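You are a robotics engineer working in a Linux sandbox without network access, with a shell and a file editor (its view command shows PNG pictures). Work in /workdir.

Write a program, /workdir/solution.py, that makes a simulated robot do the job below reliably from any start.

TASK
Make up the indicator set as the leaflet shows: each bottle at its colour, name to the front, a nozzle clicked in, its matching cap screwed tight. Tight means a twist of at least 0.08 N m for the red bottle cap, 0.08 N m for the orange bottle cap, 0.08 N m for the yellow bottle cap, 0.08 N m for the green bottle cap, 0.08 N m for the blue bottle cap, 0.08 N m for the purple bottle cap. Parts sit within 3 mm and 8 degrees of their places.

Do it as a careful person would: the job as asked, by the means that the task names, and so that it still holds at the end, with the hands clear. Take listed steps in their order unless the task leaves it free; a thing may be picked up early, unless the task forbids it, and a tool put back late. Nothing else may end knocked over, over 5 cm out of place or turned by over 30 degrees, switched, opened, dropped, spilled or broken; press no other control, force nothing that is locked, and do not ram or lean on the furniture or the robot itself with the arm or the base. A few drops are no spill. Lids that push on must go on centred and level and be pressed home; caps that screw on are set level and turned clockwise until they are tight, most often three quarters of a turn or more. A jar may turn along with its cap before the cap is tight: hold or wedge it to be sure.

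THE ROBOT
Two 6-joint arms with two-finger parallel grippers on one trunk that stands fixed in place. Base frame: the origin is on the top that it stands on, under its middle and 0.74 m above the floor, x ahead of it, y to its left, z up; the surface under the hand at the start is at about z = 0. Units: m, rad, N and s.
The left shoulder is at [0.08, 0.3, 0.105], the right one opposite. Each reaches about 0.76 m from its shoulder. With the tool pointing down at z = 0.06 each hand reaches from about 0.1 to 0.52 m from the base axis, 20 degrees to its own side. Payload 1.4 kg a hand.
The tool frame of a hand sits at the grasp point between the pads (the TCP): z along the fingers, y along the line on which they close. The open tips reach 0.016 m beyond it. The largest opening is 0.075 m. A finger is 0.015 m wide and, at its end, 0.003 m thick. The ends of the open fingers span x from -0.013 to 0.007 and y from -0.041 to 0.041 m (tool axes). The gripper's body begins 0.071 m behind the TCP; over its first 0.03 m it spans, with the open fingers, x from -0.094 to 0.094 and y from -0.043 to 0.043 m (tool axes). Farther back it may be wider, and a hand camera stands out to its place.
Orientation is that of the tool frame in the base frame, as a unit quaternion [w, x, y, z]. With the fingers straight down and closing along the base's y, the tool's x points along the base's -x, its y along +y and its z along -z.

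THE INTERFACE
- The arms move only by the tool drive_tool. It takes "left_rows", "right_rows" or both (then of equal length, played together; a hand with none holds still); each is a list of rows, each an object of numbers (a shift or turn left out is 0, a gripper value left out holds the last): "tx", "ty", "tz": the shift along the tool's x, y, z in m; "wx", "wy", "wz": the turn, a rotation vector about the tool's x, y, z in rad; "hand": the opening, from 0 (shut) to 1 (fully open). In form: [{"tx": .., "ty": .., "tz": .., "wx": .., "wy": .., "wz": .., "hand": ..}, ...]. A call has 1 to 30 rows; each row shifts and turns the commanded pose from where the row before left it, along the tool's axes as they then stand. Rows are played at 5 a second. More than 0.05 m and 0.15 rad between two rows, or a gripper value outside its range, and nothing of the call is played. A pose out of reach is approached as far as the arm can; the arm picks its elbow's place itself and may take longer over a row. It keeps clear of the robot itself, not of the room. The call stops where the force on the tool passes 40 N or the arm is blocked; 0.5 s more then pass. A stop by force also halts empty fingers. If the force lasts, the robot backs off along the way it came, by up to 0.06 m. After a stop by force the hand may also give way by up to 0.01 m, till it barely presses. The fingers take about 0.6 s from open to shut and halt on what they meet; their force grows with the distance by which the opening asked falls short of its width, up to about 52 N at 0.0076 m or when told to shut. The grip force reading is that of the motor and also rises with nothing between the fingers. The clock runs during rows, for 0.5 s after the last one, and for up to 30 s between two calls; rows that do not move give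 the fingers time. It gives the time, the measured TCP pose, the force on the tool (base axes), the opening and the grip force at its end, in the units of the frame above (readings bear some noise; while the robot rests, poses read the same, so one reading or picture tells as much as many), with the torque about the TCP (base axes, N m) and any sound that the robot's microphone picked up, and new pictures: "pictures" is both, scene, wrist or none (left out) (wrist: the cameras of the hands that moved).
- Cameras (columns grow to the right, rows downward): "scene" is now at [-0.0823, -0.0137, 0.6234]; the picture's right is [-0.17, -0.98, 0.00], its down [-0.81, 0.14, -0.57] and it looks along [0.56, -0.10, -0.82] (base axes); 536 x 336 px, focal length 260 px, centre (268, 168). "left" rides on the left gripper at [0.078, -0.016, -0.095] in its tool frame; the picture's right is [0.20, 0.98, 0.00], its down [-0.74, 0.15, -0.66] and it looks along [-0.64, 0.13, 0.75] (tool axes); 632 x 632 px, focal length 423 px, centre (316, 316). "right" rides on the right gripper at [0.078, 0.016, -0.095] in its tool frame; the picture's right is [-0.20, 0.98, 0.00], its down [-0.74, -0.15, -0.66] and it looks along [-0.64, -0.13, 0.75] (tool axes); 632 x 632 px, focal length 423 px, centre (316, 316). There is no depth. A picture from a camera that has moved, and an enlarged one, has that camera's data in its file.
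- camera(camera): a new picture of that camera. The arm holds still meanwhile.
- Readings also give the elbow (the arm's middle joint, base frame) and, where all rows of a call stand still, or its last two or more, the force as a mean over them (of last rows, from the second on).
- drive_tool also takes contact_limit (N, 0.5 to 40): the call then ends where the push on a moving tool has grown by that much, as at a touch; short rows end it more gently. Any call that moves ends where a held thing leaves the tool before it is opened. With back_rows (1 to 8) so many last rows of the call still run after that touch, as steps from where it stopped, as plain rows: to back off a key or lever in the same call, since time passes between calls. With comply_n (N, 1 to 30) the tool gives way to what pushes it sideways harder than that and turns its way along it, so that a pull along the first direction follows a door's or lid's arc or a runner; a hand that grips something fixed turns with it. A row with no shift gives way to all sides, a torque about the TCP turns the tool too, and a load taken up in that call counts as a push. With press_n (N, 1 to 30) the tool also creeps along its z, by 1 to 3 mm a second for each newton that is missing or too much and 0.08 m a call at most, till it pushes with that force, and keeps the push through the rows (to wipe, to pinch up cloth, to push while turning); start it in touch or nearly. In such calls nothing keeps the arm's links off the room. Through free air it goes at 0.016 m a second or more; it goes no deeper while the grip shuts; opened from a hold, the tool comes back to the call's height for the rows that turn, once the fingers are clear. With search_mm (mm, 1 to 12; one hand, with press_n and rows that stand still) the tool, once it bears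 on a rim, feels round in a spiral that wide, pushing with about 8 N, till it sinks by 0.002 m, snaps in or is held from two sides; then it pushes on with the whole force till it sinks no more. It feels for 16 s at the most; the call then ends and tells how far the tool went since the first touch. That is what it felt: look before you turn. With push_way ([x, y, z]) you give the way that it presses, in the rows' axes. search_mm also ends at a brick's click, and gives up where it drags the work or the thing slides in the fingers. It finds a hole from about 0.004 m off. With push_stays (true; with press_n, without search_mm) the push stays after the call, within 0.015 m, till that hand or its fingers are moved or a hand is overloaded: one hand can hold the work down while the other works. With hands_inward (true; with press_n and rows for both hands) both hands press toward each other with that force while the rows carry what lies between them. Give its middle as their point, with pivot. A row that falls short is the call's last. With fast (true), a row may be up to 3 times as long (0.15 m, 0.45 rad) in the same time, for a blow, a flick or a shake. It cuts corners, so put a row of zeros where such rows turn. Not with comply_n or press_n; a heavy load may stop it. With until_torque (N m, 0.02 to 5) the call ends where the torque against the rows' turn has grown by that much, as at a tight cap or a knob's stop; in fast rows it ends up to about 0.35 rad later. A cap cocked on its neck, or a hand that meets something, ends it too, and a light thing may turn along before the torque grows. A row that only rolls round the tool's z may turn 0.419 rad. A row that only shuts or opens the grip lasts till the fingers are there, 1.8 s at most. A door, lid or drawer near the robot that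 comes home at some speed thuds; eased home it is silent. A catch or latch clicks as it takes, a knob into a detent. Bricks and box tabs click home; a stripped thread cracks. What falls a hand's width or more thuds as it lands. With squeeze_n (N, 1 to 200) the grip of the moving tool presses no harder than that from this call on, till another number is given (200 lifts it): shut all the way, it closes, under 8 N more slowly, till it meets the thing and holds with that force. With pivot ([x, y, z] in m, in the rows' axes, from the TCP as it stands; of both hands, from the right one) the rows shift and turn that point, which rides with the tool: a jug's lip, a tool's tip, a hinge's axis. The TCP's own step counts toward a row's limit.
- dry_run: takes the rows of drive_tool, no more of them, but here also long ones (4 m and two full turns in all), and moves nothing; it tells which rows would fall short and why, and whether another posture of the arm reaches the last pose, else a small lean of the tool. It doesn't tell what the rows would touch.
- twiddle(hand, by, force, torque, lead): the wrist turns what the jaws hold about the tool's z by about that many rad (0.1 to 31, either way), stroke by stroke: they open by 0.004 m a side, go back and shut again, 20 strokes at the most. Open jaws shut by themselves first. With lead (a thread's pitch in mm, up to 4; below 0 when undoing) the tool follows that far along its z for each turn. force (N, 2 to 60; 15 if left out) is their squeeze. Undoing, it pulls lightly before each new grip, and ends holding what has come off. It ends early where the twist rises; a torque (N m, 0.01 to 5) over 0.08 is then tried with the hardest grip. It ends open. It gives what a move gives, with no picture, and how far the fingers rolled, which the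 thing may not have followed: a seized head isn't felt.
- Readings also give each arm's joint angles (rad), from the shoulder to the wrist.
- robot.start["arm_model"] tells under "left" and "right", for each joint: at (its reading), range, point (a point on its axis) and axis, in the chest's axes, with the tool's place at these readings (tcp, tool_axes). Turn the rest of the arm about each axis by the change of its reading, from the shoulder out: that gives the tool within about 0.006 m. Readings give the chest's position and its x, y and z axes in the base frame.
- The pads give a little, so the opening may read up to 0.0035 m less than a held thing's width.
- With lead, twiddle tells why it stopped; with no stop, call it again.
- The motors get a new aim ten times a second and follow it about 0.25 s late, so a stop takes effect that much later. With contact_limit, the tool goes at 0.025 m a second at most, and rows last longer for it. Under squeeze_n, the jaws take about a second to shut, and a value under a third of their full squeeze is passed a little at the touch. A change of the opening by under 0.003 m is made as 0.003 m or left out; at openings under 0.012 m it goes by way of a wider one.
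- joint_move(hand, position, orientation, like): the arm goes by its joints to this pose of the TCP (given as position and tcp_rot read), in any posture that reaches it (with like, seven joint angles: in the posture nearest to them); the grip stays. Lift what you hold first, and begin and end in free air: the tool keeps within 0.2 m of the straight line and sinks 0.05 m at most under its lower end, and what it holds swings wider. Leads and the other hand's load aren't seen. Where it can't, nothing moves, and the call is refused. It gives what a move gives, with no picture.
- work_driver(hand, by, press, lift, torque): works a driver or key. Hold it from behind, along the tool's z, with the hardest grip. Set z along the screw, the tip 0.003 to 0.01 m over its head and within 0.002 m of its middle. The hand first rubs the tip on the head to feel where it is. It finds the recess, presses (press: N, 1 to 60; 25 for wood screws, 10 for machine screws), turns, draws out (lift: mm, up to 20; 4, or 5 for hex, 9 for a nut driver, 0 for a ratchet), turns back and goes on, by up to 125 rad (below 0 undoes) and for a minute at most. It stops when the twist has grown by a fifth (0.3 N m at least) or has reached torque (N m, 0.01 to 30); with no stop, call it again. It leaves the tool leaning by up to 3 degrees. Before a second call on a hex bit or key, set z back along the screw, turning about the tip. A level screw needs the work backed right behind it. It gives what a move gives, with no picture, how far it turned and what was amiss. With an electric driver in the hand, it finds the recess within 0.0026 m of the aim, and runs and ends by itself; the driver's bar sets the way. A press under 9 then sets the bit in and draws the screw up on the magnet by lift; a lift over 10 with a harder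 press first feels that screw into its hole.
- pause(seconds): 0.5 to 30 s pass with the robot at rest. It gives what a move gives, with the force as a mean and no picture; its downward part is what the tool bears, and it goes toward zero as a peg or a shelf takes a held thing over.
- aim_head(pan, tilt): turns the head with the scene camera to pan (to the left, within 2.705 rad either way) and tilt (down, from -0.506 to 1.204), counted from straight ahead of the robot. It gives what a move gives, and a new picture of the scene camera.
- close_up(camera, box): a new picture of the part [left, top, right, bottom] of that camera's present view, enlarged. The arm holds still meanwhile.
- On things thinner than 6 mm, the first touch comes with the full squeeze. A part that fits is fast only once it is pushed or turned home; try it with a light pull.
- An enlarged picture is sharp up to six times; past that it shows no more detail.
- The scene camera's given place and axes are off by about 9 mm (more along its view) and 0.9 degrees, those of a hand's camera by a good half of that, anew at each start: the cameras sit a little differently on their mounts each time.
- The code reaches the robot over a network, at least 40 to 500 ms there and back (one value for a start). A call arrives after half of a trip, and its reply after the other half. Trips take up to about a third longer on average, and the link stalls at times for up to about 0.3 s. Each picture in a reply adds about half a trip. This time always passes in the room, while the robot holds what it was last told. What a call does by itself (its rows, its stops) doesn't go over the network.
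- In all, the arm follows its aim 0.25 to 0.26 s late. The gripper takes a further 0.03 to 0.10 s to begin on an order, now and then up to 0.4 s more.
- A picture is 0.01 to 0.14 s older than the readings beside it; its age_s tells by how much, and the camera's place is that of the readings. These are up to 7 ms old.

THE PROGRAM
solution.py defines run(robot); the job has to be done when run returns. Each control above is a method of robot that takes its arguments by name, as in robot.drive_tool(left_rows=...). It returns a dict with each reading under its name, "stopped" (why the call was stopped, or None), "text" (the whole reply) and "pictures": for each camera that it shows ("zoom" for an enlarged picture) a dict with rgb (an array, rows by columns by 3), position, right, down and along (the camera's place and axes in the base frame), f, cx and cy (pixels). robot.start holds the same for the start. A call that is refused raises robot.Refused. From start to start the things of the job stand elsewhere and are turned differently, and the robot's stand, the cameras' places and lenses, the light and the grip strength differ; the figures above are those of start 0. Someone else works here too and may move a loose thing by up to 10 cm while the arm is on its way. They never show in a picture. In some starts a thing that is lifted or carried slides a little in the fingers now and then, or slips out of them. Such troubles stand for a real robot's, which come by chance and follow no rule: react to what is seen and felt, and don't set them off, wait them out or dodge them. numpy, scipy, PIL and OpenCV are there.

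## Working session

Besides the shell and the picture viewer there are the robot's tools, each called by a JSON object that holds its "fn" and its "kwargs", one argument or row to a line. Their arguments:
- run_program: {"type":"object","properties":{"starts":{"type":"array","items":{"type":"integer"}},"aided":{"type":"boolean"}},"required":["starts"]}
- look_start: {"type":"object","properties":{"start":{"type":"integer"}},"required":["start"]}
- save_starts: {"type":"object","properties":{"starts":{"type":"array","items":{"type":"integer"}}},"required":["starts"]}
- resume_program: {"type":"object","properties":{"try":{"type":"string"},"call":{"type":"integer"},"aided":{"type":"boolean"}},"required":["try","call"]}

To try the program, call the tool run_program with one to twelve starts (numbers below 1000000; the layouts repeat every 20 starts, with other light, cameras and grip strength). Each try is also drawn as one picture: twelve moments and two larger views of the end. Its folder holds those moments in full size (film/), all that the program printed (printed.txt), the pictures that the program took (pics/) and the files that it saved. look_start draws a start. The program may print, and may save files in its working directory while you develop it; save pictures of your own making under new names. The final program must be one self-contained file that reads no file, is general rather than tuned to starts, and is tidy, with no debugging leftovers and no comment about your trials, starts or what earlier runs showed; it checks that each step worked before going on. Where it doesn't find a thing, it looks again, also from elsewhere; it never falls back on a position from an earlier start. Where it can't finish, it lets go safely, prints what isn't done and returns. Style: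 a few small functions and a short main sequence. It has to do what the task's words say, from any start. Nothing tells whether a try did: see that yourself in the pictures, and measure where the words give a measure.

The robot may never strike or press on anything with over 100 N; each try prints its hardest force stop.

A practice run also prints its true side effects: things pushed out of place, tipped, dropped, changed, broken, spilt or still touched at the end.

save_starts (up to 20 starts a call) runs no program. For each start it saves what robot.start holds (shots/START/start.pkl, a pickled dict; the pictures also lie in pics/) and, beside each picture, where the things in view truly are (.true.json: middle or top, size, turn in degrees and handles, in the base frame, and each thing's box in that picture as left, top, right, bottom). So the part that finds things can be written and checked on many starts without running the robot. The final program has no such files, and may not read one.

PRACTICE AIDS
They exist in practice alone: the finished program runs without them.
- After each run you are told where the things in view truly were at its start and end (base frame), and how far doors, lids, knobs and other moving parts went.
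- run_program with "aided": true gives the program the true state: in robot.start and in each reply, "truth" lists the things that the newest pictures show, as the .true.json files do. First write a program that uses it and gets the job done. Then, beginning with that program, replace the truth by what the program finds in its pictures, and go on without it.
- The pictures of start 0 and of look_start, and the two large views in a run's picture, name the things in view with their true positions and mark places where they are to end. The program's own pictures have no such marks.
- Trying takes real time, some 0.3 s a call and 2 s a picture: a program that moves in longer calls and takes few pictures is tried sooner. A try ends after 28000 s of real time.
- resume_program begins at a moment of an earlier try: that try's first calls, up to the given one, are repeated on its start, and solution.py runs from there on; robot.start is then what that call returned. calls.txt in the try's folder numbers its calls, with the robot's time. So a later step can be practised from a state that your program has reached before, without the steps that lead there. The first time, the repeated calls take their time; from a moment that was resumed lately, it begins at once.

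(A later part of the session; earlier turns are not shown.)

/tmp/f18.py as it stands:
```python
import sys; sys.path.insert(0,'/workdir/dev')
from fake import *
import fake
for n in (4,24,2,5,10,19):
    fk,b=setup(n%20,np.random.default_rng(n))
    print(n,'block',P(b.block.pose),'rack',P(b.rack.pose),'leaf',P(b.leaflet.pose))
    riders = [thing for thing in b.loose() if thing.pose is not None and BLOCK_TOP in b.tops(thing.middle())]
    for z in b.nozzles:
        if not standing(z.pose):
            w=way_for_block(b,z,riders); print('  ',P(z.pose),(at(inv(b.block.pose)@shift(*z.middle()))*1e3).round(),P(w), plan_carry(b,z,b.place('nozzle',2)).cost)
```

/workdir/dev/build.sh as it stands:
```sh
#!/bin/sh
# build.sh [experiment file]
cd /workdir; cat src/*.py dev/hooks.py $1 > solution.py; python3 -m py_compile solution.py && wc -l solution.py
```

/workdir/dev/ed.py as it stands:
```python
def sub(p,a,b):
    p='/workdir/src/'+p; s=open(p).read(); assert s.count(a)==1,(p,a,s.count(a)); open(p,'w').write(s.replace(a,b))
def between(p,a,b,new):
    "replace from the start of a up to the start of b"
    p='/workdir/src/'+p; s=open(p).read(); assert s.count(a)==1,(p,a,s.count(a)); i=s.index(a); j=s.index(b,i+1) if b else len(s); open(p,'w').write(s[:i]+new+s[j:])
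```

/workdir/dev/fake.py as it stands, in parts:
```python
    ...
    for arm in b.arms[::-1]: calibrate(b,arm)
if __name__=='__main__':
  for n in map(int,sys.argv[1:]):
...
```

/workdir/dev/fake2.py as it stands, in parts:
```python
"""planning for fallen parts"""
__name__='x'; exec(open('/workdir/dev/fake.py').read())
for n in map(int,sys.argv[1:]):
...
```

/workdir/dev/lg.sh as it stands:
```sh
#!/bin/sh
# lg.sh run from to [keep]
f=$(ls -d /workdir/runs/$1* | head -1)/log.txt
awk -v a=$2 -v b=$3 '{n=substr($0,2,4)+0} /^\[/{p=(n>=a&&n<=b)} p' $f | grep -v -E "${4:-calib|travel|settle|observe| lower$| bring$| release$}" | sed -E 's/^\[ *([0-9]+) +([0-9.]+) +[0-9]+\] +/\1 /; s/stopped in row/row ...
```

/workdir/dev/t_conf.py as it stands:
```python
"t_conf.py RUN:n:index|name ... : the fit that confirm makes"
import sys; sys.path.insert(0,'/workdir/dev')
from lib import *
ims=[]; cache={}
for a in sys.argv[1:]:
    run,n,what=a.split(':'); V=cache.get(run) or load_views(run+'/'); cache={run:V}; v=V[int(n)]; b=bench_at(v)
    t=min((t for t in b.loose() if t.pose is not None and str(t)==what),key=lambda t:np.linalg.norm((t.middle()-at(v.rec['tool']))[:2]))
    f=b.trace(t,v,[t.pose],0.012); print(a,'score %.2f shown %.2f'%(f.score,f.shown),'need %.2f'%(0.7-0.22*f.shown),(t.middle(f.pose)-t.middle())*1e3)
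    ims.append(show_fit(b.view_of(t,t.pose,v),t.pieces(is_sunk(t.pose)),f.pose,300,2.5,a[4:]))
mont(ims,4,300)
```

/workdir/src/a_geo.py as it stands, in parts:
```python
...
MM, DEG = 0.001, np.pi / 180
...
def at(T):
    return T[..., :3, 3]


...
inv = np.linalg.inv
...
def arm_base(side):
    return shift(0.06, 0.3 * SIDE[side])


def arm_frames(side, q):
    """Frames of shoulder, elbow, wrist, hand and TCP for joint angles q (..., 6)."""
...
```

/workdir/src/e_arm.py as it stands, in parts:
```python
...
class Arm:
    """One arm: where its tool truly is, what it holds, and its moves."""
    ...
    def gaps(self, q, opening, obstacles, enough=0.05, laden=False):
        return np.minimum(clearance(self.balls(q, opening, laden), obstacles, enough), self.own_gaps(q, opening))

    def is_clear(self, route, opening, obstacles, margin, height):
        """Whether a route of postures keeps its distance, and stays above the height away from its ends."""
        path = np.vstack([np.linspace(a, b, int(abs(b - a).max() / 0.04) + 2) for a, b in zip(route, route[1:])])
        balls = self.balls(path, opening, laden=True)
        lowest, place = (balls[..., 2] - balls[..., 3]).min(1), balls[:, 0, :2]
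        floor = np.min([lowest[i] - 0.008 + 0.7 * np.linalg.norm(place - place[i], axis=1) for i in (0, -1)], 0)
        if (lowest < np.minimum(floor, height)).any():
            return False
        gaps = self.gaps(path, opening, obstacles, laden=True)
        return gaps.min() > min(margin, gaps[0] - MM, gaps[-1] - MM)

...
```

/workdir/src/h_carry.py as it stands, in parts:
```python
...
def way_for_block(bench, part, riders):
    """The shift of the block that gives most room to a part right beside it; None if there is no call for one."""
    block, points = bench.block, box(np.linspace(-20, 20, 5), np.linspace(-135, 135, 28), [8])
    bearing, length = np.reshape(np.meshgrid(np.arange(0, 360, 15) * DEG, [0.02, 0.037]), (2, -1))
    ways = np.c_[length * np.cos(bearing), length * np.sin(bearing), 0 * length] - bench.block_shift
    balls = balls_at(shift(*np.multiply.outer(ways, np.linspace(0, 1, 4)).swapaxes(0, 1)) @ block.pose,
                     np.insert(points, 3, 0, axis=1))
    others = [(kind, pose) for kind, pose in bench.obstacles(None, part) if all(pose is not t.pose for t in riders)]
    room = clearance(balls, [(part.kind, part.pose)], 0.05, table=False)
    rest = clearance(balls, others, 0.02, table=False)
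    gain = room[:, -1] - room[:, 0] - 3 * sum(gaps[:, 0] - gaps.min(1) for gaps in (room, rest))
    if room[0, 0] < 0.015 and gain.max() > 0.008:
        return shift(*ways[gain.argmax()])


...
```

```bash
cd /workdir && W=200 sh dev/lg.sh 026_start44 225 350 'settle|travel|calib|hold' | cut -c1-210 | head -90
```

```text
225 rise purple bottle 0.9 [-0.1 -0.2 0.9 | -0.3 0.4 -0.0] score 0.87 shown 1.00
225 SNAP rack_bottle5
225 check_bottles
227 rise red bottle 4.0 [-0.1 0.3 4.0 | -1.5 -0.5 -0.6] score 0.86 shown 1.00
227 rise orange bottle 2.4 [0.0 0.1 2.4 | -0.7 0.4 0.3] score 0.86 shown 1.00
227 rise yellow bottle 3.5 [-0.1 -0.0 3.5 | -0.4 -0.1 0.4] score 0.89 shown 1.00
227 rise green bottle 3.8 [-0.1 -0.1 3.8 | 0.7 -0.3 0.2] score 0.82 shown 1.00
227 rise blue bottle 4.2 [-0.1 -0.2 4.2 | 1.3 -0.1 -0.0] score 0.92 shown 1.00
227 rise purple bottle inf [-0.1 -0.1 3.8 | 0.8 0.1 -0.1] score 0.36 shown 1.00
227 fit_nozzle 0
227 set_in nozzle
227 plan nozzle (425.8,-19.0,8.0 h1 l0.0) [0. 0. 0. 0.] left cost 1.64 (424.2,-17.4,33.6 h136 l170.0) spot None cpu 0.1
227 pick nozzle
229 observe cpu 1.8 block 3.7; nozzle 8.5; nozzle 4.3; nozzle 4.4; nozzle 0.9 LOST []
232 left {'cl': 8} tool (421.3,-9.8,34.4 h136 l169.8) w30.4 F [-0.2, -0.3, 0.7] g 0.1 
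233 left {'squeeze_n': 35} tool (421.0,-9.6,34.2 h136 l169.8) w13.6 F [-0.2, 0.2, 0.3] g 35.1 
234 bring
236 feel_in 4
236 lower
238 left {'cl': 5} tool (297.4,66.0,113.6 h136 l170.3) w13.6 F [0.0, -1.3, -0.3] g 35.0 
241 left {'cl': 5} tool (300.2,66.7,106.0 h136 l169.9) w13.6 F [0.3, -1.9, 0.9] g 35.1 stop: row 6 TOUCH {}
242 left {'search_mm': 4, 'press_n': 25} tool (297.8,67.0,99.4 h136 l168.4) w13.6 F [-0.6, -0.7, 1.4] g 35.7 stop: row 2 it sank and bears again, or is held from two  {'went': [-0.0018, 0.0016, -0.006
242 release
244 SNAP fit_nozzle0
244 fit_nozzle 1
244 set_in nozzle
244 plan nozzle (409.8,87.0,7.5 h-20 l90.0) [0. 0. 0. 0.] left cost 7.47 (421.9,82.7,20.5 h160 l180.0) spot (227.8,253.4,7.5 h-120 l90.0) cpu 1.9
244 pick nozzle
246 observe cpu 2.2 nozzle 3.9 LOST []
247 left {'cl': 4} tool (419.4,82.0,18.5 h160 l179.7) w29.6 F [-1.1, 0.4, 0.5] g 0.0 stop: row 16 TOUCH {}
253 left {'squeeze_n': 35} tool (416.9,80.8,16.7 h160 l179.9) w13.8 F [1.1, 0.1, -0.7] g 31.0 
254 put_down
254 bring
256 observe cpu 1.2  LOST []
256 lower
257 left {'cl': 5} tool (223.4,241.5,27.7 h60 l179.8) w13.8 F [0.2, -0.7, -0.4] g 30.4 
258 left {'cl': 5} tool (221.7,241.8,18.8 h60 l179.6) w13.8 F [0.0, -0.2, 0.3] g 30.4 stop: row 6 TOUCH {}
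258 release
260 plan nozzle (228.0,252.6,7.5 h-120 l90.0) [0. 0. 0. 0.] left cost 4.99 (218.3,235.8,18.8 h60 l150.0) spot (280.0,270.0,2.0 h30 l15.0) cpu 2.0
260 pick nozzle
263 observe cpu 1.2 nozzle 0.4 LOST []
264 left {'cl': 4} tool (217.8,237.8,19.9 h60 l149.5) w29.8 F [0.3, -0.8, 0.0] g 0.0 stop: row 15 TOUCH {}
267 left {'squeeze_n': 35} tool (219.9,235.4,18.5 h61 l150.1) w13.6 F [-0.8, -0.3, 0.4] g 34.8 
268 put_down
268 bring
271 observe cpu 1.4  LOST []
271 lower
273 left {'cl': 5} tool (272.2,267.2,31.4 h-150 l133.5) w13.6 F [-0.1, 0.3, 1.0] g 34.4 
274 left {'cl': 5} tool (275.0,266.4,22.4 h-150 l133.3) w13.6 F [-0.7, 0.0, 0.1] g 34.8 stop: row 5 TOUCH {}
274 release
276 plan nozzle (280.7,269.7,0.0 h30 l0.0) [0. 0. 0. 0.] left cost 0.85 (278.4,269.7,25.6 h180 l170.0) spot None cpu 0.1
276 pick nozzle
278 observe cpu 1.6 nozzle 1.2 LOST []
279 left {'cl': 4} tool (279.5,269.4,18.5 h-180 l169.8) w29.6 F [0.0, -0.3, 0.2] g 0.1 stop: row 17 TOUCH {}
282 left {'squeeze_n': 35} tool (278.3,268.5,26.9 h-179 l170.1) w13.6 F [1.2, 0.0, 0.2] g 35.0 
283 bring
286 feel_in 4
286 lower
288 left {'cl': 5} tool (299.9,8.0,113.1 h136 l171.0) w13.6 F [0.6, -1.6, 0.5] g 35.1 
292 left {'cl': 5} tool (300.5,8.5,107.7 h136 l170.1) w13.6 F [-0.6, 0.6, 0.3] g 34.8 stop: row 6 TOUCH {}
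293 left {'search_mm': 4, 'press_n': 25} tool (299.5,9.2,101.4 h136 l168.0) w13.6 F [0.0, -0.1, 2.3] g 35.4 stop: row 2 it sank and bears again, or is held from two  {'went': [-0.001, 0.0009, -0.0062]
293 release
295 SNAP fit_nozzle1
295 fit_nozzle 2
295 set_in nozzle
295 block way nozzle (0.0,37.0,0.0 h0 l0.0) (424.2,-83.9,0.0 h1 l0.0)
300 right {'cl': 4} tool (425.1,-125.8,18.6 h-89 l179.8) w59.5 F [0.8, 1.2, 0.4] g 0.0 stop: row 15 TOUCH {}
307 right {'squeeze_n': 15} tool (424.8,-130.8,19.8 h-89 l179.9) w39.8 F [0.3, -0.6, -0.2] g 16.7 
308 right {'cl': 10} tool (422.8,-96.2,19.9 h-89 l179.8) w39.8 F [-1.5, -0.3, 0.4] g 16.4 
308 release
311 observe cpu 1.6 block 0.4; nozzle 1.1; nozzle 1.6; nozzle 2.0 LOST []
311 plan nozzle (432.3,-245.0,7.5 h141 l90.0) [0. 0. 0. 0.] right cost 7.03 (422.4,-236.8,20.5 h141 l180.0) spot (263.4,-382.3,7.5 h-150 l90.0) cpu 2.1
311 pick nozzle
314 observe cpu 1.8 green cap 0.0; purple cap 0.8; nozzle 1.8 LOST []
316 right {'cl': 4} tool (426.3,-237.3,21.9 h141 l179.8) w31.8 F [0.5, 0.8, 1.1] g 0.1 stop: row 14 TOUCH {}
323 right {'squeeze_n': 35} tool (422.0,-233.5,17.5 h141 l179.7) w13.8 F [1.7, 0.1, 0.7] g 34.7 
324 put_down
324 bring
327 observe cpu 0.9 red cap 1.8; yellow cap 0.0; green cap 0.0; blue cap 2.1 LOST []
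327 lower
328 right {'cl': 5} tool (249.7,-388.6,27.5 h-150 l179.7) w13.6 F [-1.4, 1.0, -0.6] g 34.9 
329 right {'cl': 5} tool (250.1,-389.0,23.2 h-150 l179.7) w13.6 F [0.4, -0.4, 0.3] g 34.7 stop: row 4 TOUCH {}
329 release
331 plan nozzle (262.1,-382.0,7.5 h-150 l90.0) [0. 0. 0. 0.] right cost 4.83 (245.4,-391.7,18.8 h30 l150.0) spot (250.0,-390.0,2.0 h-60 l15.0) cpu 2.1
331 pick nozzle
334 observe cpu 1.0 red cap 0.0; yellow cap 2.0; blue cap 1.6; nozzle 2.8 LOST []
336 right {'cl': 4} tool (246.7,-393.2,19.9 h30 l149.6) w29.6 F [0.2, 0.6, 1.0] g 0.0 stop: row 15 TOUCH {}
339 right {'squeeze_n': 35} tool (248.8,-394.2,17.1 h30 l150.1) w13.8 F [0.4, 0.0, -0.3] g 33.3 
340 put_down
340 bring
```

```bash
cd /workdir && cat > /tmp/e3.py <<'E'
exec(open('/workdir/dev/ed.py').read())
sub('h_carry.py','''    gain = room[:, -1] - room[:, 0] - 3 * sum(gaps[:, 0] - gaps.min(1) for gaps in (room, rest))
''','''    gain = room[:, -1] - room[:, 0] - 0.6 * sum(gaps[:, 0] ** 0.5 - gaps.min(1) ** 0.5 for gaps in (room, rest))
''')
E
python3 /tmp/e3.py; python3 /tmp/f18.py; (timeout 500 python3 dev/fake.py 4 24 44 2 22 5 25 > /tmp/fa.txt 2>&1 &  timeout 500 python3 dev/fake.py 10 30 19 39 64 84 > /tmp/fb.txt 2>&1; wait); cut -c1-330 /tmp/fa.txt /tmp/fb.txt; python3 dev/fake.py 100 > /dev/null; grep -n -A32 "plan green cap" /tmp/fake.txt | sed -n 30,70p | cut -c1-200
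```

```text
4 block (399.4,-61.8,0.0 h0 l0.0) rack (279.9,-63.2,0.0 h0 l0.0) leaf (473.5,-139.6,0.6 h0 l26.0)
   (413.5,91.4,7.5 h159 l90.0) [  0. 159.   8.] (-37.0,0.0,0.0 h0 l0.0) 5.842539080848848
   (384.1,-208.0,7.5 h-40 l90.0) [  -4. -156.    8.] None 7.208308269111518
24 block (399.4,-61.8,0.0 h0 l0.0) rack (279.9,-63.2,0.0 h0 l0.0) leaf (473.5,-139.6,0.6 h0 l26.0)
   (413.5,91.4,7.5 h159 l90.0) [  0. 159.   8.] (-37.0,0.0,0.0 h0 l0.0) 5.842539080848848
   (384.1,-208.0,7.5 h-40 l90.0) [  -4. -156.    8.] None 7.208308269111518
2 block (361.0,-29.0,0.0 h-8 l0.0) rack (277.6,-60.9,0.0 h-1 l0.0) leaf (459.6,-64.3,0.5 h-4 l26.0)
   (316.0,-160.6,7.5 h-33 l90.0) [ -12. -143.    8.] (18.5,32.0,0.0 h0 l0.0) inf
5 block (417.0,-17.0,0.0 h1 l0.0) rack (278.6,-10.7,0.0 h-1 l0.0) leaf (498.2,63.2,0.8 h-8 l26.0)
   (418.4,-155.0,7.5 h-123 l90.0) [ -10. -151.    8.] (9.6,35.7,0.0 h0 l0.0) inf
10 block (325.0,-57.0,0.0 h-17 l0.0) rack (226.4,-112.6,0.0 h-0 l0.0) leaf (452.2,9.4,0.4 h-4 l26.0)
   (364.3,89.9,7.5 h-35 l90.0) [  9. 147.   8.] (-0.0,-37.0,0.0 h0 l0.0) inf
   (359.3,-258.6,7.5 h-171 l90.0) [  78. -190.    8.] None 5.375786282343561
19 block (307.4,-92.9,0.0 h171 l0.0) rack (228.5,-61.1,0.0 h-0 l0.0) leaf (427.3,-167.7,0.0 h6 l26.0)
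   (359.3,103.0,7.5 h149 l90.0) [  -5. -207.    8.] None 7.589339100014408
   (286.0,-230.1,7.5 h-130 l90.0) [  6. 152.   8.] (9.6,35.7,0.0 h0 l0.0) inf
4 | rL10>10+ oL0>0+ yL0>0+ gL10>10+ bL0>0+ bR0>0+ pL0>0+ pR0>0+ | nL10>10t BLOCK[-37.   0.] nL15t>15- nL30t>45+ nL10t>10t BLOCK[-1. 35.] nR0t>0- nR35t>40+ nR10t>10 nR10>10 nR0>0 nR0>0 | rR20t>20/L31s0 oR10t>10/L31s0 yR35t>40+ yR0t>0/R31s0 gR0t>0/R31s0 bR30t>45+ bR0t>0/R31s0 pR0t>0/R31s0 t 1176 calls 574 cpu 24 
24 | rL10>10+ oL0>0+ yL10>10+ gL10>10+ bL0>0+ bR0>0+ pL0>0+ pR0>0+ | nL10>10 nR0t>0- nL40t>35+ nL10t>10t BLOCK[ -1. -35.] nL15t>15- nL30t>45+ nL10t>10 nR0>0 nR0>0 nR0>0 | rR20t>20/L31s0 oR10t>10/L25s10 yR35t>40+ yR0t>0/R31s0 gR0t>0/R31s0 bR30t>45+ bR0t>0/R31s0 pR0t>0/R31s0 t 1166 calls 571 cpu 22 
44 | rL10>10+ oL0>0+ yL10>10+ gL10>10+ bL0>0+ bR0>0+ pL0>0+ pR0>0+ | nL10>10 nR0t>0- nR35t>41+ nR10t>10t BLOCK[  0. -37.] nL15t>15- nL30t>45+ nR0t>0 nR0>0 nR0>0 nR0>0 | rR20t>20/L31s0 oR10t>10/L26s10 yR35t>40+ yR0t>0/R31s0 gR0t>0/R31s0 bR30t>45+ bR0t>0/R31s0 pR0t>0/R31s0 t 1156 calls 566 cpu 24 
2 | rL20>20+ oL0>0+ yL10>10+ gL10>10+ bL0>0+ bR0>0+ pL0>0+ pR0>0+ | nL0>0 nL10>10t BLOCK[18. 32.] nR0t>0- nR30t>46+ nR10t>10 nR10>10 nR0>0 nR0>0 | rR0t>0- rL40t>35+ rL0t>0/L31s0 oR10t>10/L31s0 yR0t>0/R31s0 gR0t>0/R31s0 bR0t>0/R31s0 pR0t>0/R31s0 t 1108 calls 537 cpu 20 
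22 | rL20>20+ oL0>0+ yL10>10+ gL10>10+ bL0>0+ bR0>0+ pL0>0+ pR0>0+ | nL0>0 nL10>10t BLOCK[18. 32.] nR0t>0- nR40t>35+ nR10t>10 nR10>10 nR0>0 nR10>10 | rR0t>0- rL40t>35+ rL0t>0/L31s0 oR10t>10/L31s0 yR0t>0/R31s0 gR0t>0/R31s0 bR0t>0/R31s0 pR0t>0/R30s0 t 1111 calls 539 cpu 26 
5 | rL10>10+ oL0>0+ yL0>0+ gL10>10+ bL10>10+ pL0>0+ pR0>0+ | nL0>0 nL10>10 nL10>10t BLOCK[-0. 37.] nR35t>40+ nR10t>10 nR10>10 nR10>10 | rR0t>0+ rL0t>0/L31s0 oR15t>15- oR30t>45+ oL0t>0/L31s0 yR10t>10/L31s0 gR0t>0/R31s0 bR0t>0/R31s0 pR40t>35+ pR0t>0/R31s0 t 1101 calls 539 cpu 19 
25 | rL0>0+ oL0>0+ yL0>0+ gL0>0+ bL10>10+ pL0>0+ pR0>0+ | nL0>0 nL0>0 nL10>10t BLOCK[ 0. 37.] nR35t>40+ nR10t>10 nR10>10 nR10>10 | rR0t>0+ rL0t>0/L31s0 oR15t>15- oR30t>45+ oL0t>0/L31s0 yR10t>10/L31s0 gR10t>10/L31s0 bR0t>0/R27s10 pR35t>40+ pR0t>0/R27s10 t 1103 calls 541 cpu 18 
10 | rL10>10+ oL0>0+ yL10>10+ gL0>0+ gR0>0+ bL0>0+ bR0>0+ pL0>0+ pR0>0+ | nR0t>0- nR30t>45+ nL0t>0t BLOCK[ -1. -36.] nL0t>0- nL35t>40+ nL10t>10 nR0>0 nR0>0 nR0>0 nR10>10 | rR10t>10/L31s0 oR10t>10/R31s0 draw yR0t>0/R31s0 gR40t>35+ gR0t>0/R31s0 bR0t>0- bR35t>40+ bR0t>0/R29s0 pR0t>0/R26s10 t 1221 calls 591 cpu 31 
30 | rL10>10+ oL0>0+ yL10>10+ gL0>0+ gR0>0+ bL0>0+ bR0>0+ pL0>0+ pR0>0+ | nR0t>0- nR30t>45+ nL0t>0t BLOCK[ -1. -36.] nL0t>0- nL35t>40+ nL10t>10 nR0>0 nR0>0 nR0>0 nR10>10 | rR10t>10/L31s0 oR10t>10/R31s0 draw yR0t>0/R31s0 gR40t>35+ gR0t>0/R31s0 bR0t>0- bR35t>40+ bR0t>0/R28s0 pR0t>0/R26s10 t 1208 calls 592 cpu 25 
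19 | rL0>0+ oL0>0+ yL0>0+ gL10>10+ bL0>0+ bR0>0+ pL0>0+ pR0>0+ |t BLOCK[10. 36.] nR0t>0- nR30t>45+ nL0t>0 nL0>0 nL40t>35+ nL10t>10 nR0>0 nR0>0 nR0>0 | rR20t>20/L31s0 oR0t>0- oL40t>35+ oL0t>0/L31s0 yR40t>35+ yR0t>0/R31s0 gR0t>0/R31s0 bR0t>0/R31s0 pR0t>0/R29s0 t 1167 calls 566 cpu 25 
39 | rL0>0+ oL0>0+ yL0>0+ gL10>10+ bL0>0+ bR0>0+ pL0>0+ pR0>0+ | nL0>0t BLOCK[10. 36.] nR0t>0- nR30t>45+ nL0t>0 nL40t>35+ nL10t>10 nR10>10 nR10>10 nR10>10 | rR10t>10/L31s0 oR0t>0- oL40t>35+ oL0t>0/L31s0 yR40t>35+ yR0t>0/R31s0 gR0t>0/R28s0 bR0t>0/R26s10 pR10t>10/R25s10 t 1170 calls 571 cpu 22 
64 | rL0>0+ oL0>0+ yL0>0+ gL10>10+ bL0>0+ bR0>0+ pL0>0+ pR0>0+ | nL10>10 nR0t>0- nR30t>45+ nL10t>10t BLOCK[ -1. -35.] nL15t>15- nL40t>35+ nL10t>10 nR10>10 nR0>0 nR0>0 | rR20t>20/L31s0 oR10t>10/L31s0 yR35t>40+ yR0t>0/R31s0 gR0t>0/R31s0 bR0t>0- bR35t>40+ bR0t>0/R31s0 pR0t>0/R31s0 t 1179 calls 581 cpu 26 
84 | rL10>10+ oL0>0+ yL10>10+ gL20>20+ bL0>0+ bR0>0+ pL0>0+ pR0>0+ |t BLOCK[-36.  -1.] nL15t>15- nL40t>36+ nL10t>10t BLOCK[-1. 35.] nR0t>0- nL40t>35+ nL10t>10 nR10>10 nR10>10 nR0>0 nR0>0 | rR20t>20/L31s0 oR10t>10/L24s10 yR35t>40+ yR0t>0/R31s0 gR0t>0/R31s0 bR30t>45+ bR0t>0/R31s0 pR0t>0/R31s0 t 1178 calls 581 cpu 20 
431-[ 371  738.4    14]      settle 0 [-0.0 -0.0 1.0 | -0.0 0.0 -0.0] -> [-0.0 -0.0 1.0 | -0.0 0.0 -0.0]
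432-[ 372  740.4    14]      call drive_tool right {'contact_limit': 5} tool (100.9,-121.6,15.3 h-60 l140.0) w25.0 F [0, 0, 0] g 0 stop:  {}
433-[ 372  740.4    14]     release
434:[ 374  743.0    14]    plan green cap (99.9,-120.0,0.0 h120 l0.0) [0. 0. 0. 0.] right cost 0.29 (99.9,-120.0,22.0 h-120 l180.0) spot None cpu 0.0
435-[ 374  743.0    14]    pick green cap
436-[ 376  746.8    14]     travel right 2 [ 78. -11. 123.  65.   2.  14.] [-0.0 -0.0 0.0 | 0.0 0.0 0.0] cpu 0.0
437-[ 377  747.8    14]     settle 0 [0.4 -0.3 0.0 | -0.1 0.0 -0.1] -> [0.4 -0.3 0.0 | -0.1 0.0 -0.1]
438-[ 378  751.2    14]     call drive_tool right {'contact_limit': 4} tool (100.0,-120.2,16.0 h-120 l180.0) w41.0 F [0, 0, 0] g 0 stop: touch {}
439-[ 379  752.2    14]     settle 1 [0.1 -0.2 -6.0 | -0.0 0.0 -0.0] -> [0.0 -0.0 -0.9 | -0.0 0.0 -0.0]
440-[ 380  753.2    14]     call drive_tool right {'squeeze_n': 30} tool (99.9,-120.0,21.1 h-120 l180.0) w25.0 F [0, 0, 0] g 0 stop:  {}
441-[ 381  755.2    14]    bring
442-[ 383  758.2    14]     travel right 2 [ 32.  -9. 105.  80.   2.  13.] [-0.0 0.0 0.0 | 0.0 0.0 0.0] cpu 0.0
443-[ 384  759.2    14]    feel_in 4
444-[ 384  759.2    14]     lower
445-[ 384  759.2    14]      settle 0 [-0.5 0.3 0.0 | -0.0 0.1 0.1] -> [-0.5 0.3 0.0 | -0.0 0.1 0.1]
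446-[ 385  761.8    14]      call drive_tool right {'contact_limit': 5} tool (228.5,-191.2,108.1 h-165 l180.0) w25.0 F [0, 0, 0] g 0 stop:  {}
447-[ 385  761.8    14]      settle 0 [-0.0 -0.0 1.0 | -0.0 0.0 0.0] -> [-0.0 -0.0 1.0 | -0.0 0.0 0.0]
448-[ 386  764.4    14]      call drive_tool right {'contact_limit': 5} tool (228.5,-191.2,84.1 h-165 l180.0) w25.0 F [0, 0, 0] g 0 stop:  {}
449-[ 386  764.4    14]    release
450-[ 388  767.0    14]   take_hold green cap
451-[ 389  770.8    14]    travel right 1 [ 48. -19. 112.  84.   2. -91.] [-0.0 -0.0 0.0 | 0.0 0.0 0.0] cpu 0.0
452-[ 390  771.8    14]    settle 0 [0.1 -0.6 -0.0 | -0.0 0.0 -0.1] -> [0.1 -0.6 -0.0 | -0.0 0.0 -0.1]
453-[ 391  775.0    14]    call drive_tool right {'contact_limit': 8} tool (228.5,-191.2,93.0 h-45 l180.0) w41.0 F [0, 0, 0] g 0 stop:  {}
454-[ 391  775.0    14]    settle 0 [-0.0 -0.0 -0.0 | -0.0 0.0 0.0] -> [-0.0 -0.0 -0.0 | -0.0 0.0 0.0]
455-[ 392  776.0    14]    call drive_tool right {'squeeze_n': 30} tool (228.5,-191.2,93.0 h-45 l180.0) w25.0 F [0, 0, 0] g 0 stop:  {}
456-[ 393  782.8    14]   call drive_tool right {'until_torque': 0.2, 'press_n': 3} tool (228.0,-190.4,93.0 h90 l180.0) w25.0 F [0, 0, 0] g 0 stop:  {}
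457-[ 393  782.8    14]   stroke 31 (np.int64(30), False) [-0.5 0.8 -0.0 | -0.0 -0.0 0.3]
458-[ 396  791.8    14]   settle 1 [0.5 -0.8 -0.0 | -0.0 0.0 -7.8] -> [0.1 -0.1 -0.0 | 0.0 0.0 -1.2]
459-[ 397  792.8    14]   call drive_tool right {'squeeze_n': 30} tool (228.6,-191.4,93.0 h-46 l180.0) w25.0 F [0, 0, 0] g 0 stop:  {}
460-[ 398  799.6    14]   call drive_tool right {'until_torque': 0.2, 'press_n': 3} tool (228.0,-190.4,93.0 h90 l180.0) w25.0 F [0, 0, 0] g 0 stop:  {}
461-[ 398  799.6    14]   stroke 31 (np.int64(30), False) [-0.5 0.8 0.0 | -0.0 -0.0 0.3]
462-[ 401  808.6    14]   settle 1 [0.5 -0.8 -0.0 | -0.0 0.0 -7.8] -> [0.1 -0.1 -0.0 | 0.0 0.0 -1.2]
463-[ 402  809.6    14]   call drive_tool right {'squeeze_n': 30} tool (228.6,-191.4,93.0 h-46 l180.0) w25.0 F [0, 0, 0] g 0 stop:  {}
464-[ 403  816.4    14]   call drive_tool right {'until_torque': 0.2, 'press_n': 3} tool (228.0,-190.4,93.0 h90 l180.0) w25.0 F [0, 0, 0] g 0 stop:  {}
465-[ 403  816.4    14]   stroke 31 (np.int64(30), False) [-0.5 0.8 0.0 | -0.0 -0.0 0.3]
466-[ 406  825.4    14]   settle 1 [0.5 -0.8 -0.0 | -0.0 0.0 -7.8] -> [0.1 -0.1 -0.0 | 0.0 0.0 -1.2]
```

```bash
cd /workdir && sed -n 414,432p /tmp/fake.txt | cut -c1-200; timeout 500 python3 dev/t_conf.py 2>&1 | tail -3; cat dev/t_reg.py
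```

```text
[ 357  709.8    12]      call drive_tool right {'contact_limit': 5} tool (196.1,-446.5,29.7 h30 l180.0) w25.0 F [0, 0, 0] g 0 stop:  {}
[ 357  709.8    12]      settle 0 [0.0 -0.0 1.0 | -0.0 -0.0 -0.0] -> [0.0 -0.0 1.0 | -0.0 -0.0 -0.0]
[ 358  711.8    12]      call drive_tool right {'contact_limit': 5} tool (196.1,-446.5,14.7 h30 l180.0) w25.0 F [0, 0, 0] g 0 stop:  {}
[ 358  711.8    12]     release
[ 360  714.4    13]    plan green cap (207.3,-440.0,12.5 h-150 l90.0) [0. 0. 0. 0.] right cost 4.67 (191.6,-449.1,19.9 h30 l145.0) spot (100.0,-120.0,2.0 h120 l15.0) cpu 1.2
[ 360  714.4    13]    pick green cap
[ 362  717.2    13]     travel right 2 [-85.  -2. 128.  68. -29.  56.] [-0.0 0.0 0.0 | 0.0 -0.0 0.0] cpu 0.0
[ 363  718.2    13]     settle 0 [0.4 0.3 -0.0 | 0.0 0.0 0.1] -> [0.4 0.3 -0.0 | 0.0 0.0 0.1]
[ 364  721.6    13]     call drive_tool right {'contact_limit': 4} tool (191.7,-448.9,16.1 h30 l145.0) w41.0 F [0, 0, 0] g 0 stop: touch {}
[ 365  722.6    13]     settle 1 [0.1 0.2 -3.7 | 0.0 0.0 0.0] -> [0.0 0.0 -0.6 | 0.0 0.0 0.0]
[ 366  723.6    13]     call drive_tool right {'squeeze_n': 30} tool (191.6,-449.1,19.3 h30 l145.0) w25.0 F [0, 0, 0] g 0 stop:  {}
[ 367  725.6    13]    put_down
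[ 367  725.6    13]     bring
[ 369  734.4    14]      travel right 2 [ 59. -40. 142.  54. -33. -58.] [0.0 0.0 0.0 | -0.0 -0.0 -0.0] cpu 0.3
[ 370  735.4    14]     lower
[ 370  735.4    14]      settle 0 [0.4 -0.1 0.0 | -0.0 0.0 -0.1] -> [0.4 -0.1 0.0 | -0.0 0.0 -0.1]
[ 371  738.4    14]      call drive_tool right {'contact_limit': 5} tool (100.9,-121.7,30.3 h-60 l140.0) w25.0 F [0, 0, 0] g 0 stop:  {}
[ 371  738.4    14]      settle 0 [-0.0 -0.0 1.0 | -0.0 0.0 -0.0] -> [-0.0 -0.0 1.0 | -0.0 0.0 -0.0]
[ 372  740.4    14]      call drive_tool right {'contact_limit': 5} tool (100.9,-121.6,15.3 h-60 l140.0) w25.0 F [0, 0, 0] g 0 stop:  {}
    encoder.setimage(im.im, extents)
    ~~~~~~~~~~~~~~~~^^^^^^^^^^^^^^^^
ValueError: cannot write empty image
"""t_reg.py RUN stride: lose each loose part in each view (as fallen), detect it again"""
import sys; sys.path.insert(0,'/workdir/dev')
from lib import *
import collections
V=load_views(sys.argv[1]+'/'); ims=[]; C=collections.Counter(); cpu=collections.Counter()
for n in list(V)[14::int(sys.argv[2])]:
    v=V[n]; b=bench_at(v)
    if any(t.pose is None for t in b.things): continue
    loose=[t for t in b.parts if not t.placed and (v.rec['load'] is None or t is not b.things[v.rec['load']])]
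    loose=[t for t in loose if t.kind!='nozzle']+sorted([t for t in loose if t.kind=='nozzle'],key=lambda t:standing(t.pose))[:1]
    for t0 in loose:
        b=bench_at(v); t=b.things[[i for i,x in enumerate(b.things) if x.pose is t0.pose or (x.kind==t0.kind and np.array_equal(x.pose,t0.pose))][0]]
        if v.rec['load'] is not None: b.things[v.rec['load']].placed=True
        T=t.pose; t.lose(); c=time.time()
        ok=b.detect(t,v); cpu[t.kind]+=time.time()-c
        if not ok: C[t.kind,'none']+=1; continue
        d=np.linalg.norm(t.middle()-t.middle(T)); a=np.arccos(np.clip(T[:3,2]@t.pose[:3,2],-1,1))/DEG
        if d<0.012 and a<40: C[t.kind,'ok']+=1; continue
        C[t.kind,'wrong']+=1; print(n,v.rec['cam'],t,'was',(t.middle(T)*1e3).round(),round(lean(T)/DEG),'now',(t.middle()*1e3).round(),round(lean(t.pose)/DEG),'axis',round(a),'ppm',round(v.pixels_per_m(t.pose)))
        ims.append(show_fit(v,t.pieces(),t.pose,200,2.2,f'{n} {t}'))
print(sorted(C.items()),dict(cpu))
if ims: mont(ims[:30],6,200); os.rename('/tmp/a.png',f'/tmp/reg_{sys.argv[1]}.png')
```

```bash
cd /workdir && cat > /tmp/f19.py <<'E'
import sys; sys.path.insert(0,'/workdir/dev')
src=open('/workdir/dev/fake.py').read()
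src=src.replace("if __name__=='__main__':","""_sw=Arm.swing
RR=[]
def sw(s,goal,opening=None):
    path=np.linspace(s.q,goal,21); h=inv(arm_base(s.side))@arm_frames(s.side,path)[3]; r=h[:,0,3]*np.cos(path[:,0])+h[:,1,3]*np.sin(path[:,0])
    RR.append(r.min())
    if r.min()<0.1: print(s.side,(s.q/DEG).round(),(goal/DEG).round(),r.min().round(3),r[[0,-1]].round(3))
    _sw(s,goal,opening)
Arm.swing=sw
if 1:""")
exec(src)
print(np.percentile(RR,[0,1,5,50]))
E
python3 /tmp/f19.py 100 16 36 10 | cut -c1-200
```

```text
100 | rL0>0+ oL0>0+ yL20>20+ gL10>10+ gR0>0+ bL40>40+ bR0>0+ pR10>10+ | nR0>0 nR0>0 nR0>0 nR0>0 nR0>0 nR0>0 | rR0t>0/R31s0 oR0t>0/R31s0 yR20>20/R31s0 gR0t>0- gR35t>40+ gR0t>0/R31s0 bR0t>0/R27s0 pR40t>
16 | rL10>10+ oL0>0+ yL0>0+ gL10>10+ gR0>0+ bL10>10+ bL0>0+ bR0>0+ pL0>0+ pR10>10+ | nL0>0 nR0>0 nR0>0 nR0>0 nR10>10 nR10>10 | rR10t>10/R31s0 oR0t>0/R31s0 yR0t>0/R31s0 gR0t>0- gR30t>45+ gR0t>0/R29s0 b
36 | rL10>10+ oL0>0+ yL10>10+ draw gL0>0+ gR0>0+ bL20>20+ bL0>0+ bR0>0+ pL0>0+ pR10>10+ | nL10>10 nR10>10 nR10>10 nR10>10 nR10>10 nR20>20 | rR10t>10/L31s0 oR0t>0/R31s0 yR0t>0/R31s0 gR0t>0- gR35t>40+ g
10 | rL10>10+ oL0>0+ yL10>10+ gL0>0+ gR0>0+ bL0>0+ bR0>0+ pL0>0+ pR0>0+ | nR0t>0- nR30t>45+ nL0t>0t BLOCK[ -1. -36.] nL0t>0- nL35t>40+ nL10t>10 nR0>0 nR0>0 nR0>0 nR10>10 | rR10t>10/L31s0 oR10t>10/R31s
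[0.1087 0.1337 0.1403 0.241 ]
```

```bash
cd /workdir && python3 /tmp/f19.py 80 100 | cut -c1-300; grep -n -A22 "plan green cap" /tmp/fake.txt | tail -52 | head -24 | cut -c1-200
```

```text
80 | rL0>0+ oR20>20+ yL20>20+ draw gL0>0+ gR0>0+ bL40>40+ bR0>0+ pR10>10+ | nR10>10 nR10>10 nR10>10 nR10>10 nR10>10 nR10>10 | rR0t>0/R31s0 oR0t>0/R31s0 drawt yR0t>0/R31s0 gR0t>0- gR35t>40+ gR0t>0/R27s10 bR0t>0/R25s10 pR40t>35+ pR0t>0/R25s10 t 1089 calls 533 cpu 22 
right [-85.  -2. 128.  68. -29.  56.] [ -4. -56.  90.  69.  -0. -30.] -0.041 [ 0.226 -0.041]
right [176. -25.  94. 188.   0. 150.] [ 59. -40. 142.  54. -33. -58.] 0.041 [0.041 0.132]
100 | rL0>0+ oL0>0+ yL20>20+ gL10>10+ gR0>0+ bL40>40+ bR0>0+ pR10>10+ | nR0>0 nR0>0 nR0>0 nR0>0 nR0>0 nR0>0 | rR0t>0/R31s0 oR0t>0/R31s0 yR20>20/R31s0 gR0t>0- gR35t LIMIT LIMIT LIMIT LIMIT LIMIT LIMIT LIMIT LIMIT LIMIT LIMIT LIMIT LIMIT LIMIT LIMIT LIMIT LIMIT LIMIT LIMIT LIMIT LIMIT LIMIT LIMIT LIMI
[-0.0411  0.1331  0.1634  0.2449]
1006-[ 882  694.6    35]     settle 0 [0.2 0.8 0.0 | 0.1 0.1 0.1] -> [0.2 0.8 0.0 | 0.1 0.1 0.1]
1007-[ 883  698.0    35]     call drive_tool right {'contact_limit': 4} tool (310.6,-501.9,16.0 h156 l180.0) w41.0 F [0, 0, 0] g 0 stop: touch {}
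1008-[ 884  699.0    35]     settle 1 [0.0 0.3 -5.5 | 0.0 0.0 0.0] -> [0.0 0.0 -0.8 | 0.0 0.0 0.0]
1009-[ 885  700.0    35]     call drive_tool right {'squeeze_n': 30} tool (310.6,-502.1,20.7 h156 l180.0) w25.0 F [0, 0, 0] g 0 stop:  {}
1010-[ 886  702.0    35]    put_down
1011-[ 886  702.0    35]     bring
1012-[ 888  707.0    35]      travel right 2 [-60. -17. 127.  66.   2.  86.] [-0.0 -0.0 0.0 | 0.0 -0.0 0.0] cpu 0.0
1013-[ 889  708.0    35]     lower
1014-[ 889  708.0    35]      settle 0 [0.3 0.5 0.0 | 0.0 0.0 0.1] -> [0.3 0.5 0.0 | 0.0 0.0 0.1]
1015-[ 890  711.0    35]      call drive_tool right {'contact_limit': 5} tool (196.1,-446.5,29.7 h30 l180.0) w25.0 F [0, 0, 0] g 0 stop:  {}
1016-[ 890  711.0    35]      settle 0 [0.0 -0.0 1.0 | -0.0 -0.0 -0.0] -> [0.0 -0.0 1.0 | -0.0 -0.0 -0.0]
1017-[ 891  713.0    35]      call drive_tool right {'contact_limit': 5} tool (196.1,-446.5,14.7 h30 l180.0) w25.0 F [0, 0, 0] g 0 stop:  {}
1018-[ 891  713.0    35]     release
1019:[ 893  715.6    36]    plan green cap (207.3,-440.0,12.5 h-150 l90.0) [0. 0. 0. 0.] right cost 4.67 (191.6,-449.1,19.9 h30 l145.0) spot (100.0,-120.0,2.0 h120 l15.0) cpu 1.1
1020-[ 893  715.6    36]    pick green cap
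1021-[ 895  718.4    36]     travel right 2 [-85.  -2. 128.  68. -29.  56.] [-0.0 0.0 -0.0 | -0.0 0.0 -0.0] cpu 0.0
1022-[ 896  719.4    36]     settle 0 [0.4 0.3 -0.0 | 0.0 0.0 0.1] -> [0.4 0.3 -0.0 | 0.0 0.0 0.1]
1023-[ 897  722.8    36]     call drive_tool right {'contact_limit': 4} tool (191.7,-448.9,16.1 h30 l145.0) w41.0 F [0, 0, 0] g 0 stop: touch {}
1024-[ 898  723.8    36]     settle 1 [0.1 0.2 -3.7 | 0.0 0.0 0.0] -> [0.0 0.0 -0.5 | 0.0 0.0 0.0]
1025-[ 899  724.8    36]     call drive_tool right {'squeeze_n': 30} tool (191.6,-449.1,19.3 h30 l145.0) w25.0 F [0, 0, 0] g 0 stop:  {}
1026-[ 900  726.8    36]    put_down
1027-[ 900  726.8    36]     bring
1028-[ 903  740.8    37]      travel right 3 [ 59. -40. 142.  54. -33. -58.] [-0.0 -0.0 0.0 | 0.0 0.0 -0.0] cpu 0.5
1029-[ 904  741.8    37]     lower
```

```bash
cd /workdir && cat > /tmp/e4.py <<'E'
exec(open('/workdir/dev/ed.py').read())
sub('e_arm.py','''        balls = self.balls(path, opening, laden=True)
''','''        reach = np.linalg.norm(at(inv(arm_base(self.side)) @ arm_frames(self.side, path)[3])[:, :2], axis=1)
        if reach.min() < min(0.1, reach[0], reach[-1]) - 0.01:  # over the arm's foot, the tool's pose fixes no yaw
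            return False
        balls = self.balls(path, opening, laden=True)
''')
E
python3 /tmp/e4.py; awk 'length>120' src/*.py; (python3 /tmp/f19.py 80 100 16 | cut -c1-300 > /tmp/fa.txt & python3 dev/t_reg.py 029_start68 12 2>&1 | tail -8 > /tmp/fb.txt; wait); cat /tmp/fa.txt /tmp/fb.txt
```

```text
80 | rL0>0+ oR20>20+ yL20>20+ draw gL0>0+ gR0>0+ bL40>40+ bR0>0+ pR10>10+ | nR10>10 nR10>10 nR10>10 nR10>10 nR10>10 nR10>10 | rR0t>0/R31s0 oR0t>0/R31s0 drawt yR0t>0/R31s0 gR0t>0- gR35t>40+ gR0t>0/R27s10 bR0t>0/R25s10 pR40t>35+ pR0t>0/R25s10 t 1089 calls 533 cpu 19 
100 | rL0>0+ oL0>0+ yL20>20+ gL10>10+ gR0>0+ bL40>40+ bR0>0+ pR10>10+ | nR0>0 nR0>0 nR0>0 nR0>0 nR0>0 nR0>0 | rR0t>0/R31s0 oR0t>0/R31s0 yR20>20/R31s0 gR0t>0- gR35t>40+ gR0t>0/R31s0 bR0t>0/R27s0 pR40t>35+ pR0t>0/R27s0 t 1052 calls 509 cpu 18 
16 | rL10>10+ oL0>0+ yL0>0+ gL10>10+ gR0>0+ bL10>10+ bL0>0+ bR0>0+ pL0>0+ pR10>10+ | nL0>0 nR0>0 nR0>0 nR0>0 nR10>10 nR10>10 | rR10t>10/R31s0 oR0t>0/R31s0 yR0t>0/R31s0 gR0t>0- gR30t>45+ gR0t>0/R29s0 bR0t>0- bR40t>35+ bR0t>0/R25s10 pR10t>10/R15s10 t 1130 calls 556 cpu 20 
[0.1317 0.135  0.1609 0.2411]
[(('bottle', 'none'), 1), (('bottle', 'ok'), 2), (('cap', 'none'), 26), (('cap', 'ok'), 3), (('nozzle', 'none'), 3), (('nozzle', 'ok'), 1)] {'bottle': 0.97066330909729, 'cap': 4.310760259628296, 'nozzle': 2.9627444744110107}
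```

```bash
cd /workdir && sh dev/build.sh
```

```text
1956 solution.py
```

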